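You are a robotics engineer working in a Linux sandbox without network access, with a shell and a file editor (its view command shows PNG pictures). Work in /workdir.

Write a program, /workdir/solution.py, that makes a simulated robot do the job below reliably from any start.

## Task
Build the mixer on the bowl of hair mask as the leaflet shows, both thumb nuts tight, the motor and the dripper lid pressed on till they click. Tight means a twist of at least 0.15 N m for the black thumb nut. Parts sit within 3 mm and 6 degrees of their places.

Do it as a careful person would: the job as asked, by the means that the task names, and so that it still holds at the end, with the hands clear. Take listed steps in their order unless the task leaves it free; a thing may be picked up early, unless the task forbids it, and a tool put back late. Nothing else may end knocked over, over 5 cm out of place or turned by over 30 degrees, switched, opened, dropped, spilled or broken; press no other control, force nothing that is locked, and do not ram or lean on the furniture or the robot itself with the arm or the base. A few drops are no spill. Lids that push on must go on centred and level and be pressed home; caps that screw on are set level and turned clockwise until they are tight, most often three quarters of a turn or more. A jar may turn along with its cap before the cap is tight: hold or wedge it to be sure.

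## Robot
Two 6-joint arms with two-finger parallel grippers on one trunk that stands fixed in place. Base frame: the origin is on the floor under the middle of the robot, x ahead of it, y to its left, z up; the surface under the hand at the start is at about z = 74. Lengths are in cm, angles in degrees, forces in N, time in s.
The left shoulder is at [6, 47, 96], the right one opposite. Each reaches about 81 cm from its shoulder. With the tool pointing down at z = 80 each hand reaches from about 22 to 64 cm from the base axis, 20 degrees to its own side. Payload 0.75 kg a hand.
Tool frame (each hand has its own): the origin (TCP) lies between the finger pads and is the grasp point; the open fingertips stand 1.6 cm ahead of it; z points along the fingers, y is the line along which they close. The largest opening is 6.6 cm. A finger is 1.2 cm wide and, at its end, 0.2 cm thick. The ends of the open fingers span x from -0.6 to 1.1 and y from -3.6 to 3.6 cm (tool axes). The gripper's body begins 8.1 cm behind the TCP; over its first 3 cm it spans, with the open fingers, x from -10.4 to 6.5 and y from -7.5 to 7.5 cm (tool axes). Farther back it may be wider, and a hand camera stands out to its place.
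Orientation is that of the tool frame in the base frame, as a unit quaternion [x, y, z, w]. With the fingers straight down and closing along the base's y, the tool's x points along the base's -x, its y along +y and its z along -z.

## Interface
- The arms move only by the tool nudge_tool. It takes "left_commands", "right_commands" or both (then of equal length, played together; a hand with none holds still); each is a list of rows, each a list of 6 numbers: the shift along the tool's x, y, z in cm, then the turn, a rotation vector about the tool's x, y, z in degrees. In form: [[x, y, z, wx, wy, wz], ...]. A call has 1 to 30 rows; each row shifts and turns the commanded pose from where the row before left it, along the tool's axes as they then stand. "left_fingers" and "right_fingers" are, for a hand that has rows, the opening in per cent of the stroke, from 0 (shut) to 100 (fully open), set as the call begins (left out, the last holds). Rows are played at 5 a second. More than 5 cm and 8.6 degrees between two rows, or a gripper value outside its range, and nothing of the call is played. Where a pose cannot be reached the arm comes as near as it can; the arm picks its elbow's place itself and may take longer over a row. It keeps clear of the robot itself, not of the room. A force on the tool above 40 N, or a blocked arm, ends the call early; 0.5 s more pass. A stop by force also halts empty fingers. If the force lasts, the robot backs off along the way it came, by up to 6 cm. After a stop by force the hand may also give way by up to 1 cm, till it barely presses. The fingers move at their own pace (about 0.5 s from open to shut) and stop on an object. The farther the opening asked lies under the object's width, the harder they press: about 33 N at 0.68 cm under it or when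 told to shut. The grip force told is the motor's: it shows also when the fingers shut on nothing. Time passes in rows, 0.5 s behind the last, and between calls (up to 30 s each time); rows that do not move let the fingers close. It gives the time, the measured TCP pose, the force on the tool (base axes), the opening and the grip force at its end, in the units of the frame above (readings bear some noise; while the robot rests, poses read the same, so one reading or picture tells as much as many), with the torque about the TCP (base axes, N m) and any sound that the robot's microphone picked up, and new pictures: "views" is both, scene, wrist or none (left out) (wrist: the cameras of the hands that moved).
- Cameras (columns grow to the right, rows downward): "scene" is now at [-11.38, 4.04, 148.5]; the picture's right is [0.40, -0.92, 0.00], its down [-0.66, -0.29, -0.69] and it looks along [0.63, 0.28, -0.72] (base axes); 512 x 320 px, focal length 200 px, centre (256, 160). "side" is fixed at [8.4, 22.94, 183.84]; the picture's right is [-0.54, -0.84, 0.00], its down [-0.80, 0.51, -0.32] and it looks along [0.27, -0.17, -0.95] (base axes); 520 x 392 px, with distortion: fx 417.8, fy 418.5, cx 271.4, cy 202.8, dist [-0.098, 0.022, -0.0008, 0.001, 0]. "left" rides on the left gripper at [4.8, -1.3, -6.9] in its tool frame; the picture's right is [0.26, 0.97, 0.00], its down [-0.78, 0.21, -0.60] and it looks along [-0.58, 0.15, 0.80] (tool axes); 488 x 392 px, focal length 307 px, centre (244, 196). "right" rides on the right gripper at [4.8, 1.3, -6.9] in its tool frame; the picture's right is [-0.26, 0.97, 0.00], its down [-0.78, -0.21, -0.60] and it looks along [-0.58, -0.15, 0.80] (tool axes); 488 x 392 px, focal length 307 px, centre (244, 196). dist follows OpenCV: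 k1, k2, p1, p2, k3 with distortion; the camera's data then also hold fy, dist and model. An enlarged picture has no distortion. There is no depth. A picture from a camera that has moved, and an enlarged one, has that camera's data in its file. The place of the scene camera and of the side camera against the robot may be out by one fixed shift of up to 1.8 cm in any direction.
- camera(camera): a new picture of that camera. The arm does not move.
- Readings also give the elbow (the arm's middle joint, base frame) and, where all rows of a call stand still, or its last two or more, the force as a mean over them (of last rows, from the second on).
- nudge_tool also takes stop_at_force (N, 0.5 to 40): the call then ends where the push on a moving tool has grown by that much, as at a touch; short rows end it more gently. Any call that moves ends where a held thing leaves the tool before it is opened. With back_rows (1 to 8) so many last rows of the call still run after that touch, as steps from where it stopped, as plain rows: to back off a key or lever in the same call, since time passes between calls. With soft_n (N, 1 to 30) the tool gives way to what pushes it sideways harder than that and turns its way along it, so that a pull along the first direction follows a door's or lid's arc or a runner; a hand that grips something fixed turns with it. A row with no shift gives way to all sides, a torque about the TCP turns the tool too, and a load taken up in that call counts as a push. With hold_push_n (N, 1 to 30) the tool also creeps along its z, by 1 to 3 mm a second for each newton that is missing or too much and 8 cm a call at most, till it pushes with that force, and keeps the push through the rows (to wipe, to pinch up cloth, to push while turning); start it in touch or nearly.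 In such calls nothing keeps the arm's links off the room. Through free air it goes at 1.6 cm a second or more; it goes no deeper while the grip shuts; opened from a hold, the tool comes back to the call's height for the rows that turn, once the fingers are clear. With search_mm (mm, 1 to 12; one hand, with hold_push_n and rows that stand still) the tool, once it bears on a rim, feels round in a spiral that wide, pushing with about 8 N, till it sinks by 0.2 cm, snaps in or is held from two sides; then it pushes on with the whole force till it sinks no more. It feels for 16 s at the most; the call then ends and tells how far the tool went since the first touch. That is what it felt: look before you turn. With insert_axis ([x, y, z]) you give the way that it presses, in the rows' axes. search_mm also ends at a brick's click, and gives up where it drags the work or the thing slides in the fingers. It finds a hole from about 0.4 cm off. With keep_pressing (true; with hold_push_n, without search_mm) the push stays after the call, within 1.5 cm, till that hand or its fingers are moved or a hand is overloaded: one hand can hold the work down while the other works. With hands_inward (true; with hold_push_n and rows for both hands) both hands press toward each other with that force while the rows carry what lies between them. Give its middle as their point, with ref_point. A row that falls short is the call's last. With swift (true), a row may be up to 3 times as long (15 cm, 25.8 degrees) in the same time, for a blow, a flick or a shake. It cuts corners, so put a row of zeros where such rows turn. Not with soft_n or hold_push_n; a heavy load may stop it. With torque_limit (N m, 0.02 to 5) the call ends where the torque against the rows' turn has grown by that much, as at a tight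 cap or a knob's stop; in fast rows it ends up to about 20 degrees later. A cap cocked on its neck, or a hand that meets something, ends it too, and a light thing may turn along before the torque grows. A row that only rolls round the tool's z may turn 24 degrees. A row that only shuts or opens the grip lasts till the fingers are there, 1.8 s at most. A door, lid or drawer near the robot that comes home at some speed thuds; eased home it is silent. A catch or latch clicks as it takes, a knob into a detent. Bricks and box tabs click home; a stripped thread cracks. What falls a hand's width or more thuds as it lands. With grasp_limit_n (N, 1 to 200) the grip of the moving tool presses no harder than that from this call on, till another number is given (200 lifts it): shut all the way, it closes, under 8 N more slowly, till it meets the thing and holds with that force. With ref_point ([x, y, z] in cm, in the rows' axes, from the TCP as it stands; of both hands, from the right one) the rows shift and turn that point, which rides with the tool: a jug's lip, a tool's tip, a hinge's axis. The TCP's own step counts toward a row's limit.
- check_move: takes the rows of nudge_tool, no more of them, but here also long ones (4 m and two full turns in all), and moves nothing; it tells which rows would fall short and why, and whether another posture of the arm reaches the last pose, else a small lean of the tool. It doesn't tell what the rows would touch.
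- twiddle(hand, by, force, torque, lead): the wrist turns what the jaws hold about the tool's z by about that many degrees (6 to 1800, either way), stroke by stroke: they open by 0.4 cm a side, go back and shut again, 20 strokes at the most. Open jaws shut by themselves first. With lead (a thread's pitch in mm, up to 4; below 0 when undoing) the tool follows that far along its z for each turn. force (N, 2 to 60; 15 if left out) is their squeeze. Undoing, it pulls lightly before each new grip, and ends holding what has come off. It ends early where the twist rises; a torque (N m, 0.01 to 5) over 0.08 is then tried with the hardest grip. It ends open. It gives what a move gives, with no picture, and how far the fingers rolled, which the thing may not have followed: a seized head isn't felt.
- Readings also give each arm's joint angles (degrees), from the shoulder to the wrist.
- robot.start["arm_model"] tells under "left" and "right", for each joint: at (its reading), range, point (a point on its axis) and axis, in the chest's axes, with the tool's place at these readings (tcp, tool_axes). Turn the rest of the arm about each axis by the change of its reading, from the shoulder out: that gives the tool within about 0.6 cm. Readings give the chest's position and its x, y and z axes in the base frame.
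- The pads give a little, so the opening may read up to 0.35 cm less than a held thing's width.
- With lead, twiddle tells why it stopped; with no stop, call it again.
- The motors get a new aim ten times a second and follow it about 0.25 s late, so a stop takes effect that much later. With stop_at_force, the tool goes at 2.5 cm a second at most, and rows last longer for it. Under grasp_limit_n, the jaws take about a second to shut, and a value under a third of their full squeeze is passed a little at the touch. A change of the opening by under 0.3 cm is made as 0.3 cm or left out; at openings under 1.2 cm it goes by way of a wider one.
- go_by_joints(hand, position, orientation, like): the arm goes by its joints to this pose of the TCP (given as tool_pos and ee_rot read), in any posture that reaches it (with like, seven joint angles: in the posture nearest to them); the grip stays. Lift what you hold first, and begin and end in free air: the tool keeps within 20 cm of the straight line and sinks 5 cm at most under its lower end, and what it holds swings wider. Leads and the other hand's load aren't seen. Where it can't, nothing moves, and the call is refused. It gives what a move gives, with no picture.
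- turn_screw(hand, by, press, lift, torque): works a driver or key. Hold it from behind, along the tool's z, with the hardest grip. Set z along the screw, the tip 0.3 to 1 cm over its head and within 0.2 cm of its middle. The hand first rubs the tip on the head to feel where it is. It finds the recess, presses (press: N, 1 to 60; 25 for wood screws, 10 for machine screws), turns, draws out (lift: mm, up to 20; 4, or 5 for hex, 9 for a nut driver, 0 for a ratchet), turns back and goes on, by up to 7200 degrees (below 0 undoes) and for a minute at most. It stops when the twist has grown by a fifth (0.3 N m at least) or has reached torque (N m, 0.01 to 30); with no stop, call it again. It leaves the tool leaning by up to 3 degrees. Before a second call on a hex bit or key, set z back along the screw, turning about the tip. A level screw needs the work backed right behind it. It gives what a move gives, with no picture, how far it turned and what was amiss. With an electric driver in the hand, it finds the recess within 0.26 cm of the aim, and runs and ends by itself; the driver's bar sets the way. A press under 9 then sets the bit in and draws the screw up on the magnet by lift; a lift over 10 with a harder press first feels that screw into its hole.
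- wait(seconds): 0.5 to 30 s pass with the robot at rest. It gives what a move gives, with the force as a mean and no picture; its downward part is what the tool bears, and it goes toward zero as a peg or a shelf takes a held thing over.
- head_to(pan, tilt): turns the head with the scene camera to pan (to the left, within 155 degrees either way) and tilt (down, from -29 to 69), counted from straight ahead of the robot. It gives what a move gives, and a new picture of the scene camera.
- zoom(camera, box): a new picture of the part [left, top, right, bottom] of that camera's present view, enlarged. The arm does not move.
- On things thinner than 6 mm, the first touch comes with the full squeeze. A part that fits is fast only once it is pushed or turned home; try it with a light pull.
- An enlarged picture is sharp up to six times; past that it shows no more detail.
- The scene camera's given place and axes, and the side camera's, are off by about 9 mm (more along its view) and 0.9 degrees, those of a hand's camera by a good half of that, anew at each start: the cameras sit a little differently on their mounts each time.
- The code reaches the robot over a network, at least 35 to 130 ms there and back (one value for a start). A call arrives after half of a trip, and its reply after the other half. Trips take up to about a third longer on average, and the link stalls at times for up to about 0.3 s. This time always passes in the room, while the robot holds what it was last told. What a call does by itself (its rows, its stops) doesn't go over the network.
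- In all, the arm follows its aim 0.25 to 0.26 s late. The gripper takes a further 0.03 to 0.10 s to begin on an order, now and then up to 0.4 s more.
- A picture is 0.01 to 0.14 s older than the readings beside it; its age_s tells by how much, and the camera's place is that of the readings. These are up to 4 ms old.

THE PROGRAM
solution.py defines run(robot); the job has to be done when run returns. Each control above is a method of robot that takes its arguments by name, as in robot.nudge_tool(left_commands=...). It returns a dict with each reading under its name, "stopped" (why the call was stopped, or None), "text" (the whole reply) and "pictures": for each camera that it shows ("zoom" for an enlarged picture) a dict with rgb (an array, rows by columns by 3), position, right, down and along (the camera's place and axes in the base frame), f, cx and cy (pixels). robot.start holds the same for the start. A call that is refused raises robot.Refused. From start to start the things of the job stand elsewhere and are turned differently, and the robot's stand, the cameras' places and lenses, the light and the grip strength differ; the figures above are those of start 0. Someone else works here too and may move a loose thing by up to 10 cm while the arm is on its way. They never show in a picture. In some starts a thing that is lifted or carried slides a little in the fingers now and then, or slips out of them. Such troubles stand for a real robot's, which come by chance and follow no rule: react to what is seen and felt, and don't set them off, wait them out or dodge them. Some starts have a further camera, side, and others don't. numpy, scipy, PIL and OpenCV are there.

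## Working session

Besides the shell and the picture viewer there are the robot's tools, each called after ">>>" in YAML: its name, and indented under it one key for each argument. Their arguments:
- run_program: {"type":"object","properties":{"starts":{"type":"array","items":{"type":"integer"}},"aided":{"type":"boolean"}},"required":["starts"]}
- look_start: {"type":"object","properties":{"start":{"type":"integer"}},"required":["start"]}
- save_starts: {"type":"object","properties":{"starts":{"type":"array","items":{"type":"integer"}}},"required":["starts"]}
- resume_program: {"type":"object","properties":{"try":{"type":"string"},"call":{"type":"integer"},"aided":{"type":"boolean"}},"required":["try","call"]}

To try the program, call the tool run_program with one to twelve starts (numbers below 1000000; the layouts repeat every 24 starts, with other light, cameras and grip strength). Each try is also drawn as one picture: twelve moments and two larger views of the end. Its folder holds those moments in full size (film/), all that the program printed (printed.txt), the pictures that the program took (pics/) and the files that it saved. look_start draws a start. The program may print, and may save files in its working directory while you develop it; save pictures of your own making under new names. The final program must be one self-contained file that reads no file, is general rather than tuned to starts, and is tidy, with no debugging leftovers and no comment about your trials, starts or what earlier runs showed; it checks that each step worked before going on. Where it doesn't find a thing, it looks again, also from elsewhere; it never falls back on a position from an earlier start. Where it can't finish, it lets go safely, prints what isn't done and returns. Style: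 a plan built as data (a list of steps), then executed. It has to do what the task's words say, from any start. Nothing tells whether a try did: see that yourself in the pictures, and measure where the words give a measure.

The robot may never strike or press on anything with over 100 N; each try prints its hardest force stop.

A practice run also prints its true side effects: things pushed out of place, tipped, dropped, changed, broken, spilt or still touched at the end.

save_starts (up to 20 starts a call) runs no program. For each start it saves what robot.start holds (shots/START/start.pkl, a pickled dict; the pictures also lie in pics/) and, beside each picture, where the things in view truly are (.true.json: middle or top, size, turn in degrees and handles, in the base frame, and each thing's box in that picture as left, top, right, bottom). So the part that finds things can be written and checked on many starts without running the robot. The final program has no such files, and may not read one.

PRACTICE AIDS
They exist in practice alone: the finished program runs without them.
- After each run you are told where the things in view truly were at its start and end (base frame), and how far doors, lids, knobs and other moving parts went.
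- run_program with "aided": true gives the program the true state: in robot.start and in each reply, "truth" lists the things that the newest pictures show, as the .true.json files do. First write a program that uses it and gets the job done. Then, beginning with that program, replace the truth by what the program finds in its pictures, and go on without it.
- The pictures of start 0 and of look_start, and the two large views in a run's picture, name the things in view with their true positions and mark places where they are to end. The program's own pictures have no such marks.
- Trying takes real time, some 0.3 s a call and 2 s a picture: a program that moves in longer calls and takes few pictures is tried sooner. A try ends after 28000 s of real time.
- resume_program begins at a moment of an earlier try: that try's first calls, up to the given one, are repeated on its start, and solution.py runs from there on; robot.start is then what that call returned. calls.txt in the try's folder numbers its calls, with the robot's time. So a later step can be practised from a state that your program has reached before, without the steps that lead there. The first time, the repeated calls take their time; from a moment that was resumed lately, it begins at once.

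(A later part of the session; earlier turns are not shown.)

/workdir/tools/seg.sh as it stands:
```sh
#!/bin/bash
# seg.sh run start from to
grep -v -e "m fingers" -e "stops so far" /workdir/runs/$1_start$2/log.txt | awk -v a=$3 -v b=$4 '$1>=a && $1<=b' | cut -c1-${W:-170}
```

View /workdir/v/a.png

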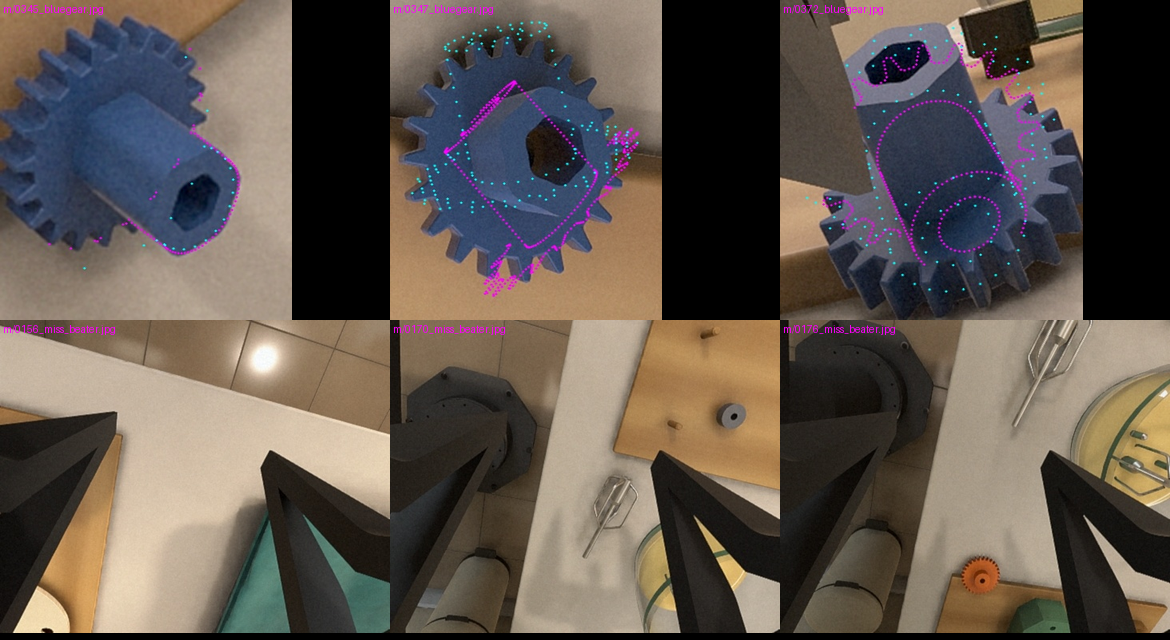

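```bash
cd /workdir; W=165 tools/seg.sh 041 27 406 540 | grep -v -e "travel" -e "spot" -e settle | cut -c1-165
```

```text
 406   m l beater score 0.43 seen 238 step [-0.01  0.01  0.08 -0.08 -0.28  0.01] chi 0 true [ 0.21 -0.01  0.03] tilt 90.6/89
 406   m l beater score 0.44 seen 245 step [ 0.01  0.09  0.11 -0.46  0.29 -0.26] chi 3 true [ 0.21 -0.01  0.03] tilt 90.2/89
 406   m l beater score 0.43 seen 238 step [-0.01  0.01  0.08 -0.08 -0.28  0.01] chi 0 true [ 0.21 -0.01  0.03] tilt 90.6/89
 406   m l beater score 0.44 seen 245 step [ 0.01  0.09  0.11 -0.46  0.29 -0.26] chi 3 true [ 0.21 -0.01  0.03] tilt 90.2/89
 406 IDENT beater [36.61 15.99 75.53] tilt 90 true [ 0.21 -0.01  0.03] 89
 406 PICK left beater pitch 45 w 0.6 at [36.61 15.99 75.53]
 408   m l beater score 0.42 seen 203 step [ 0.09  0.09 -0.08 -0.27  0.11 -0.06] chi 4 true [0.25 0.03 0.03] tilt 90.0/89
 408   m l beater score 0.42 seen 203 step [ 0.09  0.09 -0.08 -0.34  0.15 -0.1 ] chi 2 true [0.27 0.05 0.01] tilt 89.9/89
 408   m l beater score 0.43 seen 202 step [ 0.07  0.08 -0.05 -0.74  0.17 -0.27] chi 2 true [ 0.28  0.06 -0.  ] tilt 89.4/89
 414   fingers left 0 -> 0.43 32.8
 416   m l beater score 0.45 seen 161 step [ 0.04  0.11 -0.07  3.78  1.59 -0.51] chi 6 true [ 0.2  -0.04  0.04] tilt 93.6/91
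 417 FIT left beater 2 pitch 48
 420   m l beater score 0.33 seen 162 step [-0.01 -0.07 -0.08 -1.26  1.88 -0.36] chi 12 true [ 0.2  -0.02  0.07] tilt 1.8/2
 420   m l beater score 0.32 seen 163 step [-0.   -0.05 -0.09 -2.02  2.25 -0.33] chi 1 true [ 0.21 -0.03  0.05] tilt 2.6/2
 420   m l beater score 0.32 seen 163 step [-0.   -0.05 -0.09 -2.05  2.27 -0.33] chi 0 true [ 0.21 -0.03  0.04] tilt 2.7/2
 420   m FAIL l beater score 0.32 seen 163 step [-0.   -0.05 -0.09 -2.08  2.28 -0.33] chi 0 true [0.21 0.02 0.14] tilt 0.5/2
 421   m l bowl score 0.42 seen 205 step [ 0.01  0.02  0.03 -0.1  -0.09  0.03] chi 1 true [0.22 0.02 0.02] tilt 0.1/0
 421   m FAIL l beater score 0.27 seen 60 step [-0.1  -0.18  0.07  0.02  0.14  2.2 ] chi 20 true [0.25 0.   0.01] tilt 0.1/0
 426   sink to 2.02 at 2.30 aside [0. 0.] off [-0.01 -0.1   0.   -0.17 -0.32  0.05] F [-11.3, 5.8, 3.5] gap 0.43
 427   sink to 1.57 at 1.88 aside [0. 0.] off [ 0.02 -0.02  0.   -0.17 -0.19 -0.1 ] F [-16.6, 7.9, 2.5] gap 0.43
 428   sink to 1.12 at 1.49 aside [0. 0.] off [ 0.08 -0.02  0.   -0.16 -0.19 -0.1 ] F [-16.1, 6.7, 2.7] gap 0.43
 429   sink to 0.67 at 1.00 aside [0. 0.] off [ 0.11  0.02  0.   -0.09 -0.54  0.22] F [2.3, -1.0, 3.9] gap 0.43
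 430   sink to 0.22 at 0.65 aside [0. 0.] off [ 0.02  0.03  0.   -0.16 -0.28  0.11] F [-11.7, 5.8, 2.9] gap 0.43
 431   sink to -0.20 at 0.07 aside [0. 0.] off [ 0.03  0.03  0.    0.01 -0.07  0.1 ] F [-17.1, 7.7, 3.4] gap 0.43
 432   sink to -0.25 at 0.06 aside [0. 0.] off [ 0.06 -0.02  0.   -0.01 -0.25  0.1 ] F [-8.4, 3.7, 3.1] gap 0.43
 434   fingers left 1.6 -> 1.66 0.0
 436   m l bowl score 0.29 seen 288 step [-0.02 -0.04 -0.   -0.11  0.06 -0.01] chi 1 true [ 0.21 -0.01  0.02] tilt 0.1/0
 436   m l bowl score 0.29 seen 287 step [-0.02 -0.06 -0.   -0.18  0.08 -0.06] chi 1 true [ 0.2  -0.03  0.02] tilt 0.1/0
 436   m FAIL l bowl score 0.29 seen 295 step [-0.03 -0.08  0.   -0.29  0.14  8.12] chi 1 true [0.22 0.02 0.02] tilt 0.1/0
 436   m FAIL l bowl score 0.29 seen 287 step [-0.02 -0.06 -0.   -0.22  0.09 -0.14] chi 0 true [0.22 0.02 0.02] tilt 0.1/0
 437   m l beater score 0.22 seen 198 step [ 0.3   0.52  0.1  -2.53  1.56  0.05] chi 4 true [0.43 0.37 0.32] tilt 2.9/0
 437   m FAIL l beater score 0.21 seen 198 step [ 0.29  0.51  0.09 -2.38  1.5   0.05] chi 4 true [ 0.17 -0.07  0.27] tilt 0.3/0
 437   m FAIL l beater score 0.22 seen 197 step [ 0.29  0.5   0.09 -1.93  1.3  -0.04] chi 1 true [ 0.17 -0.07  0.27] tilt 0.3/0
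 437   m l beater score 0.40 seen 124 step [-2.79 -3.75 -0.29  4.11 -2.05  0.73] chi 6 true [ 0.09 -0.31 -0.03] tilt 4.7/0
 437 SEAT beater [ 0.06 -0.01  3.99]
 437 CHECKPOINT beater 2 call 437 real 3937 cpu 1738 robot 2329.9
 437 STEP bowl within reach, with the beaters out of its way
 439   m FAIL l bowl score 0.05 seen 424 step [-0.12 -0.09  0.56 -1.49  2.12 -1.9 ] chi 12 true [-2.37 -3.4  -0.22] tilt 0.7/0
 439   m FAIL l bowl score 0.06 seen 441 step [-0.23 -0.11  0.54 -1.63  0.75  2.76] chi 8 true [-2.37 -3.4  -0.22] tilt 0.7/0
 439   m l bowl score 0.45 seen 327 step [ 2.58  3.34  0.08 -1.92 -1.05 -9.25] chi 20 true [ 0.23 -0.07 -0.19] tilt 1.9/0
 439   m l bowl score 0.54 seen 335 step [  2.61   3.36   0.14  -0.61  -1.86 -11.61] chi 5 true [ 0.25 -0.04 -0.12] tilt 2.2/0
 439   m FAIL l beater score 0.14 seen 140 step [ 0.04 -0.27 -0.47 -0.23 -1.06  1.84] chi 28 true [-0.1   0.22 -0.19] tilt 2.3/0
 439   m FAIL l beater score 0.18 seen 135 step [-0.07  0.68 -0.08 -0.63  0.44  7.94] chi 20 true [ 0.24 -0.74  0.09] tilt 5.2/0
 439 MISHAP bowl within reach, with the beaters out of its way: no way to get at the bowl
 439 STEP bowl within reach, with the beaters out of its way
 439 CHECKPOINT bowl within reach, with the beaters out of its way call 439 real 3944 cpu 1741 robot 2337.5
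 439 STEP lid
 441   m l bowl score 0.47 seen 399 step [ 0.04  0.08  0.13 -0.11  1.23 -0.25] chi 19 true [ 0.26  0.01 -0.05] tilt 1.4/0
 441   m FAIL l beater score 0.12 seen 168 step [-0.02  0.02  0.1   0.1   0.23  0.27] chi 3 true [-0.06  0.29 -0.09] tilt 1.5/0
 441   m FAIL l beater score 0.38 seen 153 step [-0.04  0.6  -0.38  0.11  2.41 12.01] chi 40 true [ 0.26 -0.69  0.12] tilt 4.7/0
 446   m l lid score 0.57 seen 476 step [-0.01  0.02  0.05 -0.   -0.   -0.  ] chi 0 true [0.21 0.07 0.05] tilt 0.1/0
 446   m l lid score 0.57 seen 457 step [ 0.02  0.01 -0.    0.06  0.01  0.02] chi 0 true [0.21 0.08 0.06] tilt 0.1/0
 446   m l lid score 0.57 seen 476 step [-0.01  0.02  0.05 -0.   -0.   -0.  ] chi 0 true [0.21 0.07 0.05] tilt 0.1/0
 446   m l lid score 0.57 seen 457 step [ 0.02  0.01 -0.    0.06  0.01  0.02] chi 0 true [0.21 0.08 0.06] tilt 0.1/0
 446 IDENT lid [61.71 39.58 77.56] tilt 0 true [0.21 0.08 0.06] 0
 446 PICK left lid pitch 0 w 0.8 at [61.71 39.58 77.56]
 448   m l lid score 0.55 seen 269 step [-0.01 -0.03 -0.02  0.1  -0.06 -0.06] chi 1 true [0.2  0.04 0.05] tilt 0.1/0
 452   fingers left 0 -> 0.72 33.1
 454   m l lid score 0.49 seen 214 step [ 0.02  0.02 -0.03 -0.12 -0.3   0.12] chi 0 true [ 0.31 -0.06  0.08] tilt 0.7/1
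 455 FIT left lid pitch 0
 458   m l lid score 0.41 seen 214 step [-0.    0.   -0.02  0.15  0.01  0.03] chi 0 true [0.28 0.03 0.06] tilt 1.3/1
 458   m l lid score 0.40 seen 214 step [-0.    0.   -0.02  0.16  0.01  0.04] chi 0 true [0.28 0.02 0.06] tilt 1.3/1
 458   m l lid score 0.40 seen 214 step [-0.    0.   -0.02  0.16  0.01  0.04] chi 0 true [0.28 0.02 0.06] tilt 1.3/1
 458   m l lid score 0.40 seen 214 step [-0.    0.   -0.02  0.16  0.01  0.04] chi 0 true [0.28 0.02 0.06] tilt 1.3/1
 464   sink to 3.50 at 3.76 aside [0. 0.] off [ 0.06 -0.06  0.   -0.26 -0.2  -0.12] F [2.3, -1.2, 3.7] gap 0.72
 465   sink to 3.05 at 3.28 aside [0. 0.] off [ 0.06 -0.08  0.   -0.26 -0.2  -0.11] F [1.9, -1.2, 3.0] gap 0.72
 466   sink to 2.60 at 2.79 aside [0. 0.] off [ 0.03 -0.12  0.   -0.18 -0.06 -0.25] F [1.8, -1.4, 2.4] gap 0.72
 467   sink to 2.15 at 2.33 aside [0. 0.] off [-0.02 -0.1   0.   -0.07 -0.03 -0.25] F [2.0, -1.6, 3.5] gap 0.72
 468   sink to 1.70 at 1.89 aside [0. 0.] off [ 0.15  0.01  0.    0.1  -0.21  0.01] F [1.0, -0.4, 3.6] gap 0.72
 469   sink to 1.25 at 1.46 aside [0. 0.] off [ 0.1   0.02  0.   -0.08 -0.39  0.01] F [0.6, -1.3, 3.0] gap 0.72
 470   sink to 0.80 at 1.03 aside [0. 0.] off [ 0.15 -0.03  0.   -0.19 -0.42  0.01] F [2.5, -1.3, 2.8] gap 0.72
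 471   sink to 0.35 at 0.61 aside [0. 0.] off [ 0.11 -0.11  0.   -0.37 -0.23  0.02] F [0.9, -1.4, 2.1] gap 0.72
 472   sink to -0.10 at 0.30 aside [0. 0.] off [ 0.21  0.01  0.   -0.23 -0.31  0.38] F [0.8, -1.7, 5.2] gap 0.72
 473   sink to -0.25 at 0.22 aside [0. 0.] off [ 0.12 -0.03  0.   -0.25 -0.21 -0.09] F [-3.0, 2.8, 5.5] gap 0.72
 474   sink to -0.40 at 0.19 aside [0. 0.] off [ 0.18 -0.08  0.   -0.19 -0.42  0.02] F [-0.9, 0.7, 7.4] gap 0.72
 475   sink to -0.25 at 0.18 aside [0. 0.] off [ 0.18 -0.1   0.01 -0.19 -0.42 -0.09] F [-4.2, 3.5, 4.1] gap 0.72
 477   fingers left 1.8 -> 1.8 0.0
 480   m l lid score 0.44 seen 264 step [ 0.03  0.07 -0.07  0.44  1.08 -0.36] chi 1 true [0.31 0.08 0.08] tilt 0.1/0
 480 SEAT lid [0.12 0.11 1.43]
 480 CHECKPOINT lid call 480 real 4077 cpu 1778 robot 2425.6
 480 STEP bush 1
 482   m l lid score 0.47 seen 426 step [ 0.01 -0.04 -0.03 -0.03  0.15 -0.06] chi 1 true [0.32 0.04 0.06] tilt 0.1/0
 487   m l bush score 0.75 seen 229 step [ 0.01  0.02  0.06 -0.26 -0.44  0.17] chi 0 true [0.26 0.01 0.02] tilt 0.5/0
 487   m l bush score 0.71 seen 217 step [ 0.01 -0.02  0.    0.02  0.15  1.5 ] chi 1 true [ 0.26 -0.    0.01] tilt 0.4/0
 487   m l bush score 0.54 seen 190 step [  0.01  -0.29  -1.24  22.15 -10.18   4.04] chi 15 true [ 0.19 -0.5  -0.42] tilt 24.1/0
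 487   m FAIL l bush score 0.25 seen 221 step [  0.36   0.19  -0.25   1.98  -0.38 -10.75] chi 58 true [ 0.19 -0.5  -0.42] tilt 24.1/0
 487   m FAIL l bush score 0.29 seen 269 step [ -0.35   0.06   0.12 -13.06   8.84 -19.39] chi 9 true [ 0.78 -0.03  0.31] tilt 53.4/0
 487   m l bush score 0.56 seen 214 step [ 0.02 -0.01 -0.05 -0.21  0.   -0.28] chi 0 true [ 0.79 -0.04  0.29] tilt 53.4/0
 487   m l bush score 0.75 seen 229 step [ 0.01  0.02  0.06 -0.26 -0.44  0.17] chi 0 true [0.26 0.01 0.02] tilt 0.5/0
 487   m l bush score 0.71 seen 217 step [ 0.01 -0.02  0.    0.02  0.15  1.5 ] chi 1 true [ 0.26 -0.    0.01] tilt 0.4/0
 487 IDENT bush [54.96 26.3  75.51] tilt 0 true [ 0.26 -0.    0.01] 0
 487 PICK left bush pitch 0 w 2.2 at [54.96 26.3  75.51]
 489   m l bush score 0.67 seen 255 step [-0.02 -0.03  0.05  0.15  0.24  3.57] chi 1 true [ 0.25 -0.03  0.01] tilt 0.2/0
 494   fingers left 0 -> 2.05 32.8
 496   m l bush score 0.78 seen 214 step [-0.01  0.03 -0.01 -0.11 -0.    0.02] chi 0 true [ 0.3  -0.03  0.02] tilt 0.5/1
 497 FIT left bush 1 pitch 0
 502   m l bush score 0.79 seen 215 step [ 0.01 -0.   -0.01  0.01 -0.16 -0.  ] chi 0 true [0.23 0.05 0.01] tilt 0.4/0
 503   m l lid score 0.37 seen 307 step [-0.06 -0.02 -0.02 -0.14 -0.02 -0.11] chi 2 true [0.26 0.03 0.05] tilt 0.1/0
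 503   m l lid score 0.37 seen 307 step [-0.06 -0.01 -0.02 -0.17 -0.03 -0.12] chi 0 true [0.25 0.03 0.05] tilt 0.1/0
 503   m l lid score 0.37 seen 307 step [-0.06 -0.01 -0.02 -0.17 -0.03 -0.13] chi 0 true [0.25 0.03 0.05] tilt 0.1/0
 503   m FAIL l lid score 0.37 seen 307 step [-0.06 -0.01 -0.02 -0.18 -0.03 -0.13] chi 0 true [0.31 0.04 0.06] tilt 0.1/0
 508   sink to 2.71 at 2.80 aside [0. 0.] off [-0.    0.    0.   -0.1   0.12 -0.09] F [1.9, -1.2, 4.8] gap 2.02
 509   sink to 2.26 at 2.33 aside [0. 0.] off [ 0.12  0.03  0.    0.02 -0.28  0.08] F [4.1, -3.5, 4.5] gap 2.02
 510   sink to 1.81 at 2.16 aside [0. 0.] off [ 0.22 -0.13  0.   -0.51 -0.59  0.08] F [-0.4, 0.1, 5.8] gap 2.02
 514   sink to 1.71 at 2.16 aside [0.08 0.08] off [ 0.26 -0.08  0.   -0.56 -0.84 -0.33] F [16.1, -13.2, 4.5] gap 2.02
 515   sink to 1.26 at 2.14 aside [0.08 0.08] off [ 0.35 -0.12  0.   -0.95 -0.97 -0.39] F [-8.8, 6.0, 8.7] gap 2.02
 519   sink to 1.69 at 2.15 aside [-0.08  0.08] off [ 0.21  0.03  0.   -0.21 -0.39  0.08] F [0.5, -2.1, 6.9] gap 2.02
 523   sink to 1.70 at 2.13 aside [-0.08 -0.08] off [ 0.26 -0.08  0.   -0.51 -0.59 -0.24] F [7.9, -7.7, 10.1] gap 2.02
 527   sink to 1.68 at 2.11 aside [ 0.08 -0.08] off [ 0.14 -0.04  0.   -0.39 -0.25  0.08] F [-0.3, -1.4, 8.3] gap 2.02
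 530   sink to 1.66 at 2.13 aside [0.22 0.  ] off [ 0.17  0.    0.   -0.19 -0.55 -0.08] F [-15.1, 10.3, 4.9] gap 2.02
 531   sink to 1.21 at 2.03 aside [0.22 0.  ] off [ 0.34 -0.14  0.   -0.84 -1.2  -0.39] F [12.4, -11.1, 12.4] gap 2.02
 535   sink to 1.58 at 2.01 aside [0.16 0.16] off [ 0.17 -0.23  0.   -0.42 -0.66 -0.17] F [8.2, -8.5, 9.7] gap 2.02
 539   sink to 1.56 at 2.02 aside [0.   0.22] off [ 0.23 -0.17  0.   -0.72 -0.86 -0.48] F [13.0, -11.8, 10.7] gap 2.02
```

```bash
cd /workdir; W=230 tools/seg.sh 041 36 250 330 | grep -v -e "travel" -e "FAIL" -e "m l lid" -e "m l beater" | cut -c1-230 | head -64
```

```text
 251   m l bush score 0.86 seen 142 step [ 0.03 -0.01 -0.08 -0.01 -0.05 -0.03] chi 0 true [ 0.24 -0.45  0.18] tilt 0.3/0
 253   spot bush [38.8  57.09 75.11] tilt 90 true [ 0.6  -0.41  0.11] 90 [0.48 0.48 0.32]
 256   m l bush score 0.67 seen 248 step [ 0.02  0.01 -0.1   0.   -0.   -0.  ] chi 0 true [ 0.62 -0.39  0.05] tilt 90.0/90
 256   m l bush score 0.70 seen 230 step [-0.01 -0.06  0.12  0.11 -0.41 -0.05] chi 1 true [ 0.59 -0.41  0.24] tilt 89.9/90
 256   m l bush score 0.35 seen 170 step [ 0.01 -0.06 -0.14  1.    2.93 -1.34] chi 0 true [ 0.69 -0.4  -0.13] tilt 32.1/90
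 256   m l bush score 0.67 seen 248 step [ 0.02  0.01 -0.1   0.   -0.   -0.  ] chi 0 true [ 0.62 -0.39  0.05] tilt 90.0/90
 256   m l bush score 0.70 seen 230 step [-0.01 -0.06  0.12  0.11 -0.41 -0.05] chi 1 true [ 0.59 -0.41  0.24] tilt 89.9/90
 256 IDENT bush [38.79 57.09 75.24] tilt 89 true [ 0.59 -0.41  0.24] 90
 256 PICK left bush pitch 45 w 2.2 at [38.79 57.09 75.24]
 258   m l bush score 0.71 seen 282 step [ 0.02  0.03 -0.1  -0.    0.02  0.06] chi 3 true [ 0.61 -0.34  0.22] tilt 89.9/90
 262   settle [ 0.24  1.17  0.87  1.   -1.7   0.66]
 264   fingers left 0 -> 0.0 24.6
 265   fingers left 3.2 -> 3.19 0.1
 266 MISHAP bush 2: the fingers did not get the bush
 266 STEP bush 2
 269   m l bush score 0.83 seen 136 step [ 0.02 -0.   -0.03  0.07 -0.05 -0.02] chi 0 true [ 0.26 -0.43  0.17] tilt 0.3/0
 271   spot bush [38.84 57.11 75.12] tilt 91 true [ 0.64 -0.39  0.12] 90 [0.53 0.53 0.33]
 274   m l bush score 0.66 seen 252 step [ 0.01  0.01 -0.06  0.   -0.   -0.  ] chi 0 true [ 0.64 -0.39  0.06] tilt 90.0/90
 274   m l bush score 0.71 seen 265 step [-0.07 -0.02  0.03  0.12  0.   -0.02] chi 5 true [ 0.59 -0.39  0.17] tilt 89.9/90
 274   m l bush score 0.42 seen 265 step [-0.01 -0.05 -0.14 -0.03  0.    0.  ] chi 0 true [ 0.57 -0.06 -0.13] tilt 45.8/90
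 274   m l bush score 0.66 seen 252 step [ 0.01  0.01 -0.06  0.   -0.   -0.  ] chi 0 true [ 0.64 -0.39  0.06] tilt 90.0/90
 274   m l bush score 0.71 seen 265 step [-0.07 -0.02  0.03  0.12  0.   -0.02] chi 5 true [ 0.59 -0.39  0.17] tilt 89.9/90
 274 IDENT bush [38.79 57.11 75.17] tilt 89 true [ 0.59 -0.39  0.17] 90
 274 PICK left bush pitch 45 w 2.2 at [38.79 57.11 75.17]
 276   m l bush score 0.71 seen 282 step [ 0.02  0.02 -0.02  0.04 -0.03 -0.  ] chi 1 true [ 0.61 -0.37  0.16] tilt 89.9/90
 280   settle [ 0.26  1.12  0.96  1.17 -1.98  0.55]
 282   fingers left 0 -> 0.0 24.8
 283   fingers left 3.2 -> 3.19 0.0
 284 MISHAP bush 2: the fingers did not get the bush
 284 STEP bush 2
 287   m l bush score 0.82 seen 137 step [ 0.02 -0.   -0.03 -0.   -0.05 -0.02] chi 0 true [ 0.26 -0.45  0.17] tilt 0.3/0
 289   spot bush [38.81 57.16 75.11] tilt 85 true [ 0.61 -0.34  0.11] 90 [0.53 0.53 0.34]
 292   m l bush score 0.67 seen 254 step [ 0.01  0.01 -0.08 -0.   -0.   -0.01] chi 0 true [ 0.62 -0.41  0.05] tilt 90.1/90
 292   m l bush score 0.70 seen 266 step [-0.04  0.    0.04  0.23  0.1  -0.03] chi 2 true [ 0.59 -0.41  0.1 ] tilt 89.9/90
 292   m l bush score 0.42 seen 262 step [-0.01 -0.04 -0.1  -0.05  0.01  0.01] chi 0 true [ 0.59 -0.05 -0.11] tilt 47.0/90
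 292   m l bush score 0.67 seen 254 step [ 0.01  0.01 -0.08 -0.   -0.   -0.01] chi 0 true [ 0.62 -0.41  0.05] tilt 90.1/90
 292   m l bush score 0.70 seen 266 step [-0.04  0.    0.04  0.23  0.1  -0.03] chi 2 true [ 0.59 -0.41  0.1 ] tilt 89.9/90
 292 IDENT bush [38.79 57.09 75.1 ] tilt 89 true [ 0.59 -0.41  0.1 ] 90
 292 PICK left bush pitch 45 w 2.2 at [38.79 57.09 75.1 ]
 294   m l bush score 0.72 seen 283 step [ 0.04  0.06  0.05 -0.02  0.02  0.07] chi 1 true [ 0.63 -0.38  0.1 ] tilt 89.9/90
 298   settle [ 0.32  1.28  0.98  1.38 -2.09  0.55]
 300   fingers left 0 -> 0.0 25.0
 301   fingers left 3.2 -> 3.19 0.0
 302 MISHAP bush 2: the fingers did not get the bush
 305    ! camera  ['taken']
 317   spot cover [51.93 -2.34 77.09] tilt 6 true [ 0.33 -0.54  0.09] 7 [0.69 0.69 0.25]
 317   spot motor [ 37.6  -21.28  77.03] tilt 90 true [ 0.1  -0.48  0.03] 90 [0.72 0.72 0.41]
 317   spot dripper [ 70.01 -15.87  75.89] tilt 64 true [ 0.61 -0.57  0.19] 68 [0.55 0.55 0.55]
 317   spot orange gear MISSING [0.19 0.17 0.16]
 317   spot orange gear MISSING [0.19 0.17 0.16]
 317   spot blue gear [ 37.76 -28.03  76.18] tilt 2 true [ 0.06 -0.33  0.08] 0 [0.5  0.43 0.42]
 317   spot dripper lid [ 51.22 -24.01  75.55] tilt 0 true [ 0.32 -0.51  0.05] 0 [0.74 0.74 0.64]
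 317   spot thumb nut [63.82 -8.15 75.82] tilt 1 true [ 0.62 -0.55  0.02] 0 [0.55 0.55 0.37]
 317   spot thumb nut [ 70.34 -29.64  75.  ] tilt 179 true [ 0.74 -0.64  0.  ] 180 [0.54 0.54 0.51]
 317   spot bush [38.58 57.33 75.11] tilt 86 true [ 0.38 -0.17  0.11] 90 [0.45 0.42 0.33]
 317 STEP bush 2
 319   m l bush score 0.87 seen 131 step [ 0.04 -0.01 -0.1  -0.05 -0.04 -0.03] chi 1 true [ 0.27 -0.44  0.13] tilt 0.4/0
 321   spot bush [38.8  57.11 75.11] tilt 90 true [ 0.6  -0.39  0.11] 90 [0.49 0.45 0.35]
 324   m l bush score 0.70 seen 267 step [-0.    0.01 -0.04 -0.   -0.    0.  ] chi 0 true [ 0.61 -0.37  0.08] tilt 89.8/90
 324   m l bush score 0.71 seen 264 step [ 0.   -0.05  0.02 -0.02  0.02 -0.13] chi 0 true [ 0.61 -0.39  0.16] tilt 89.8/90
 324   m l bush score 0.34 seen 285 step [-0.    0.04 -0.16  0.01 -0.07  0.08] chi 0 true [ 0.59 -0.42 -0.12] tilt 49.6/90
 324   m l bush score 0.42 seen 263 step [-0.02 -0.09 -0.24  0.02  0.01  0.01] chi 0 true [ 0.61 -0.1  -0.18] tilt 44.4/90
 324   m l bush score 0.70 seen 267 step [-0.    0.01 -0.04 -0.   -0.    0.  ] chi 0 true [ 0.61 -0.37  0.08] tilt 89.8/90
 324   m l bush score 0.71 seen 264 step [ 0.   -0.05  0.02 -0.02  0.02 -0.13] chi 0 true [ 0.61 -0.39  0.16] tilt 89.8/90
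```

```bash
cd /workdir; wc -l src/*.py; cat src/a_base.py src/b_solids.py
```

```text
   115 src/a_base.py
   199 src/b_solids.py
   149 src/c_parts.py
   225 src/d_view.py
   136 src/e_belief.py
   243 src/f_arm.py
   118 src/g_grips.py
    85 src/h_spot.py
   264 src/h_table.py
   168 src/h_takestock.py
   140 src/i_ways.py
   168 src/j_hands.py
   256 src/k_fit.py
   197 src/m_job.py
  2463 total
from collections import Counter
from contextlib import contextmanager, suppress
from dataclasses import dataclass, field
from functools import cache
from itertools import islice, product

import cv2
import numpy as np
from scipy.spatial import ConvexHull, cKDTree
from scipy.spatial.transform import Rotation

cv2.setNumThreads(1)

# ---------------------------------------------------------------- frames (cm, degrees)

UP = np.array([0.0, 0.0, 1.0])
TABLE_Z = 74.0
BOARD_Z = 74.8


def turn(axis, degrees):
    """Rotation about x, y or z (0, 1, 2) as a 4 x 4 frame; an array of angles gives a stack."""
    angle = np.radians(degrees)
    frame = np.zeros(np.shape(angle) + (4, 4))
    i, j = (axis + 1) % 3, (axis + 2) % 3
    frame[..., axis, axis] = frame[..., 3, 3] = 1
    frame[..., i, i] = frame[..., j, j] = np.cos(angle)
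    frame[..., j, i] = np.sin(angle)
    frame[..., i, j] = -np.sin(angle)
    return frame


def shift(x=0.0, y=0.0, z=0.0):
    frame = np.eye(4)
    frame[:3, 3] = x, y, z
    return frame


def make_frame(rotation, position):
    frame = np.eye(4)
    frame[:3, :3], frame[:3, 3] = rotation, position
    return frame


def inverse(frame):
    return np.linalg.inv(frame)


def carry(frame, points):
    return np.asarray(points, float) @ frame[:3, :3].T + frame[:3, 3]


def unit(vectors):
    return vectors / np.maximum(np.linalg.norm(vectors, axis=-1, keepdims=True), 1e-12)


def length(vector):
    return float(np.linalg.norm(vector))


def cross(a, b):
    return a[..., [1, 2, 0]] * b[..., [2, 0, 1]] - a[..., [2, 0, 1]] * b[..., [1, 2, 0]]


def rotation_of(vector):
    return cv2.Rodrigues(np.radians(np.asarray(vector, float)))[0]


def vector_of(rotation):
    return Rotation.from_matrix(rotation).as_rotvec(degrees=True)


def turn_between(a, b):
    """The shortest rotation vector that takes direction a to direction b."""
    axis = cross(unit(a), unit(b))
    return unit(axis) * np.degrees(np.arctan2(length(axis), unit(a) @ unit(b)))


def nudged(frame, step, pivot=None):
    """The frame shifted by step[:3] and turned by step[3:] about a pivot, all in outer axes."""
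    pivot = frame[:3, 3] if pivot is None else pivot
    rotation = rotation_of(step[3:])
    return make_frame(rotation @ frame[:3, :3], rotation @ (frame[:3, 3] - pivot) + pivot + step[:3])


def difference(frame, other, point=(0, 0, 0)):
    """Shift of a body point and turn that lead from other to frame."""
    return np.r_[carry(frame, point) - carry(other, point), vector_of(frame[:3, :3] @ other[:3, :3].T)]


def tilt_of(frame):
    return float(np.degrees(np.arccos(np.clip(frame[2, 2], -1, 1))))


def yaw_of(frame):
    return float(np.degrees(np.arctan2(frame[1, 0] - frame[0, 1], frame[0, 0] + frame[1, 1])))


def wrap(degrees, period=360.0):
    return (degrees + period / 2) % period - period / 2


def levelled(frame):
    return shift(*frame[:3, 3]) @ turn(2, yaw_of(frame))


def cheapest(costs):
    return np.unravel_index(np.argmin(costs), np.shape(costs))


def ring(radius, count, phase=0.0):
    angles = np.radians(phase + np.arange(count) * 360 / count)
    return radius * np.c_[np.cos(angles), np.sin(angles)]


# ---------------------------------------------------------------- solids


def strokes(starts, ends, spacing):
    """Points and directions along straight edges."""
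    span = np.linalg.norm(ends - starts, axis=1)
    counts = np.maximum(np.round(span / spacing).astype(int), 1)
    index = np.repeat(np.arange(len(starts)), counts)
    share = (np.arange(len(index)) - np.repeat(np.cumsum(counts) - counts, counts) + 0.5) / counts[index]
    return starts[index] + share[:, None] * (ends - starts)[index], unit(ends - starts)[index], index


class Lathe:
    """A turned solid. The profile runs anticlockwise through (radius, height, weight of that edge)."""

    def __init__(self, profile, colour, frame=None, outline=1.0):
        profile = np.array(profile, float)
        self.corners, self.weights = profile[:, :2], profile[:, 2]
        self.steps = np.roll(self.corners, -1, 0) - self.corners
        self.walls = (self.corners[:, 0] + np.roll(self.corners[:, 0], -1)) > 1e-6
        self.colour, self.outline = colour, outline
        self.frame = np.eye(4) if frame is None else frame
        self.back = inverse(self.frame)
        self.hull = carry(self.frame, [(*xy, z) for r, z in self.corners for xy in ring(r, 16)])

    def edges(self, eye, spacing):
        eye = carry(self.back, eye)
        found = []
        for (radius, z), weight in zip(self.corners, self.weights):
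            if weight > 0:
                xy = ring(1.0, max(int(2 * np.pi * radius / spacing), 12), 7.0)
                flat = np.zeros(len(xy))
                found.append((np.c_[radius * xy, flat + z], np.c_[-xy[:, 1], xy[:, 0], flat], flat + weight))
        sides = (self.steps[:, 1] > 0.5 * spacing) & self.walls & (self.outline > 0)
        start, step = self.corners[sides], self.steps[sides]
        cosine = (start[:, 0] + step[:, 0] / step[:, 1] * (eye[2] - start[:, 1])) / max(length(eye[:2]), 1e-6)
        seen = np.abs(cosine) < 0.97
        if seen.any():
            start, end = np.tile(start[seen], (2, 1)), np.tile((start + step)[seen], (2, 1))
            angle = np.arctan2(eye[1], eye[0]) + np.r_[np.arccos(cosine[seen]), -np.arccos(cosine[seen])]
            way = np.c_[np.cos(angle), np.sin(angle)]
            points, along, _ = strokes(np.c_[way * start[:, :1], start[:, 1]], np.c_[way * end[:, :1], end[:, 1]], spacing)
            found.append((points, along, np.full(len(points), self.outline)))
        return [(carry(self.frame, p), d @ self.frame[:3, :3].T, w) for p, d, w in found]

    def hit(self, eye, rays):
        """How far along each ray the solid begins."""
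        eye, rays = carry(self.back, eye), rays @ self.frame[:3, :3]
        (r, z), (dr, dz) = self.corners[self.walls].T, self.steps[self.walls].T
        flat = np.abs(dz) < 1e-6
        rise = np.where(np.abs(rays[:, 2:]) < 1e-9, 1e-9, rays[:, 2:])
        a0, b0, c0 = (rays[:, :2] ** 2).sum(1)[:, None], (rays[:, :2] @ eye[:2])[:, None], eye[:2] @ eye[:2]
        t = (z[flat] - eye[2]) / rise
        share = (np.sqrt(np.maximum(a0 * t * t + 2 * b0 * t + c0, 0)) - r[flat]) / dr[flat]
        nearest = np.where((share >= 0) & (share <= 1) & (t > 0), t, np.inf).min(1, initial=np.inf)
        r, z, slope, dz = r[~flat], z[~flat], dr[~flat] / dz[~flat], dz[~flat]
        m, k = r + slope * (eye[2] - z), slope * rise
        a, b, c = a0 - k * k + 1e-12, b0 - m * k, c0 - m * m
        square = b * b - a * c
        root = np.sqrt(np.maximum(square, 0))
        for t in ((-b - root) / a, (-b + root) / a):
            share = (eye[2] + t * rise - z) / dz
            good = (square > 0) & (share >= 0) & (share <= 1) & (t > 0)
            nearest = np.minimum(nearest, np.where(good, t, np.inf).min(1, initial=np.inf))
        return nearest

    def distance(self, points):
        points = carry(self.back, points)
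        r = np.hypot(points[:, :1], points[:, 1:2]) - self.corners[self.walls, 0]
        z = points[:, 2:] - self.corners[self.walls, 1]
        dr, dz = self.steps[self.walls].T
        share = np.clip((r * dr + z * dz) / (dr * dr + dz * dz), 0, 1)
        gap = np.sqrt(((r - share * dr) ** 2 + (z - share * dz) ** 2).min(1))
        crossings = ((z >= 0) != (z >= dz)) & (r < z * dr / np.where(dz == 0, 1, dz))
        return np.where(crossings.sum(1) % 2 == 1, -gap, gap)


class Block:
    """A convex solid round the given corners."""

    def __init__(self, corners, colour, weight=1.0):
        self.hull, self.colour = np.array(corners, float), colour
        hull = ConvexHull(self.hull)
        self.planes = hull.equations[np.unique(hull.equations.round(4), axis=0, return_index=True)[1]]
        ends = [(np.delete(face, k), i, j) for i, face in enumerate(hull.simplices)
                for k, j in enumerate(hull.neighbors[i]) if i < j and hull.equations[i, :3] @ hull.equations[j, :3] < 0.999]
        self.ends = self.hull[np.array([e[0] for e in ends])]
        self.faces = hull.equations[np.array([e[1:] for e in ends])]
        self.weight = weight

    def edges(self, eye, spacing):
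        facing = (self.faces @ np.r_[eye, 1] > 0).sum(1)
        if self.weight == 0 or not facing.any():
            return []
        points, along, index = strokes(self.ends[facing > 0, 0], self.ends[facing > 0, 1], spacing)
        sharp = 1 - (self.faces[:, 0, :3] * self.faces[:, 1, :3]).sum(1)
        return [(points, along, self.weight * np.where(facing == 1, 1, np.minimum(sharp, 1))[facing > 0][index])]

    def hit(self, eye, rays):
        height, closing = self.planes @ np.r_[eye, 1], rays @ self.planes[:, :3].T
        t = -height / np.where(np.abs(closing) < 1e-9, 1e-9, closing)
        enter, leave = np.where(closing < 0, t, 0).max(1), np.where(closing >= 0, t, np.inf).min(1)
        return np.where((enter > 0) & (enter < leave), enter, np.inf)

    def distance(self, points):
        return (points @ self.planes[:, :3].T + self.planes[:, 3]).max(1)


class Trace:
    """Edges without a body: a closed line of corners at some height, or a circle."""

    colour = None

    def __init__(self, outline, z, weight=1.0, keep=None):
        self.hull = np.c_[outline, np.full(len(outline), z)]
        self.keep = np.arange(len(outline)) if keep is None else np.array(keep)
        self.weight = weight

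    def edges(self, eye, spacing):
        starts, ends = self.hull[self.keep], np.roll(self.hull, -1, 0)[self.keep]
        points, along, _ = strokes(starts, ends, spacing)
        stride = max(int(len(points) * spacing / np.linalg.norm(ends - starts, axis=1).sum()), 1)
        stride -= 1 - stride % 2
        return [(points[::stride], along[::stride], np.full(len(points[::stride]), self.weight))]


class Bore(Trace):
    """A round hole in a level face; rims are (radius, depth, weight), from the face down."""

    def __init__(self, x, y, z, rims):
        super().__init__(ring(rims[0][0], 8) + (x, y), z)
        self.middle, self.rims = np.array([x, y, z]), rims

    def edges(self, eye, spacing):
        eye, found = eye - self.middle, []
        for k, (radius, depth, weight) in enumerate(self.rims if eye[2] > 0 else ()):
            xy = ring(1.0, max(int(2 * np.pi * radius / spacing), 12), 7.0)
            points = np.c_[radius * xy, np.full(len(xy), -depth)]
            keep = np.ones(len(xy), bool)
            for wide, level, _ in self.rims[:k]:
                keep &= np.linalg.norm(points[:, :2] + (eye - points)[:, :2] * (depth - level) / (eye[2] + depth), axis=1) < wide
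            points = points + (eye - points) * depth / (eye[2] + depth) + self.middle
            found.append((points[keep], np.c_[-xy[:, 1], xy[:, 0], 0 * xy[:, 0]][keep], np.full(keep.sum(), weight)))
        return found


def circle(x, y, z, radius, weight=1.0):
    return Trace(ring(radius, 72) + (x, y), z, weight)


def prism(outline, low, high, colour, weight=1.0):
    return Block([(*xy, z) for xy in outline for z in (low, high)], colour, weight)


def box(x, y, z, colour=None, weight=1.0):
    return Block([(a, b, c) for a in x for b in y for c in z], colour, weight)


def rod(start, end, radius, colour, outline=1.0):
    way = np.subtract(end, start)
    frame = make_frame(rotation_of(turn_between(UP, way)), start)
    return Lathe([(0, 0, 0), (radius, 0, 0), (radius, length(way), 0), (0, length(way), 0)], colour, frame, outline)


class Shape:
    """Solids and traces that make up one rigid thing. Glass solids hide nothing."""

    def __init__(self, *pieces):
        self.pieces = pieces
        self.solids = [p for p in pieces if not isinstance(p, Trace)]
        self.opaque = [p for p in self.solids if p.colour != "glass"]
        self.hull = np.vstack([p.hull for p in pieces])
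        self.centre = (self.hull.min(0) + self.hull.max(0)) / 2
        self.half = np.ptp(self.hull, axis=0) / 2
        self.radius = float(np.linalg.norm(self.hull - self.centre, axis=1).max())

    def edges(self, eye, spacing):
        found = [e for piece in self.pieces for e in piece.edges(eye, spacing)]
        return [np.concatenate(column) for column in zip(*found)]

    def hit(self, eye, rays):
        return np.array([solid.hit(eye, rays) for solid in self.opaque])

    def distance(self, points):
        return np.min([solid.distance(points) for solid in self.solids], axis=0)


def depth_along(bodies, eye, rays):
    """How far each ray runs before it meets one of the (shape, frame) bodies."""
    depth = np.full(len(rays), np.inf)
    for shape, frame in bodies:
        centre = carry(frame, shape.centre) - eye
        near = centre @ centre - np.maximum(rays @ centre, 0) ** 2 < shape.radius ** 2
        if near.any():
            found = shape.hit(carry(inverse(frame), eye), rays[near] @ frame[:3, :3]).min(0, initial=np.inf)
            depth[near] = np.minimum(depth[near], found)
    return depth
```

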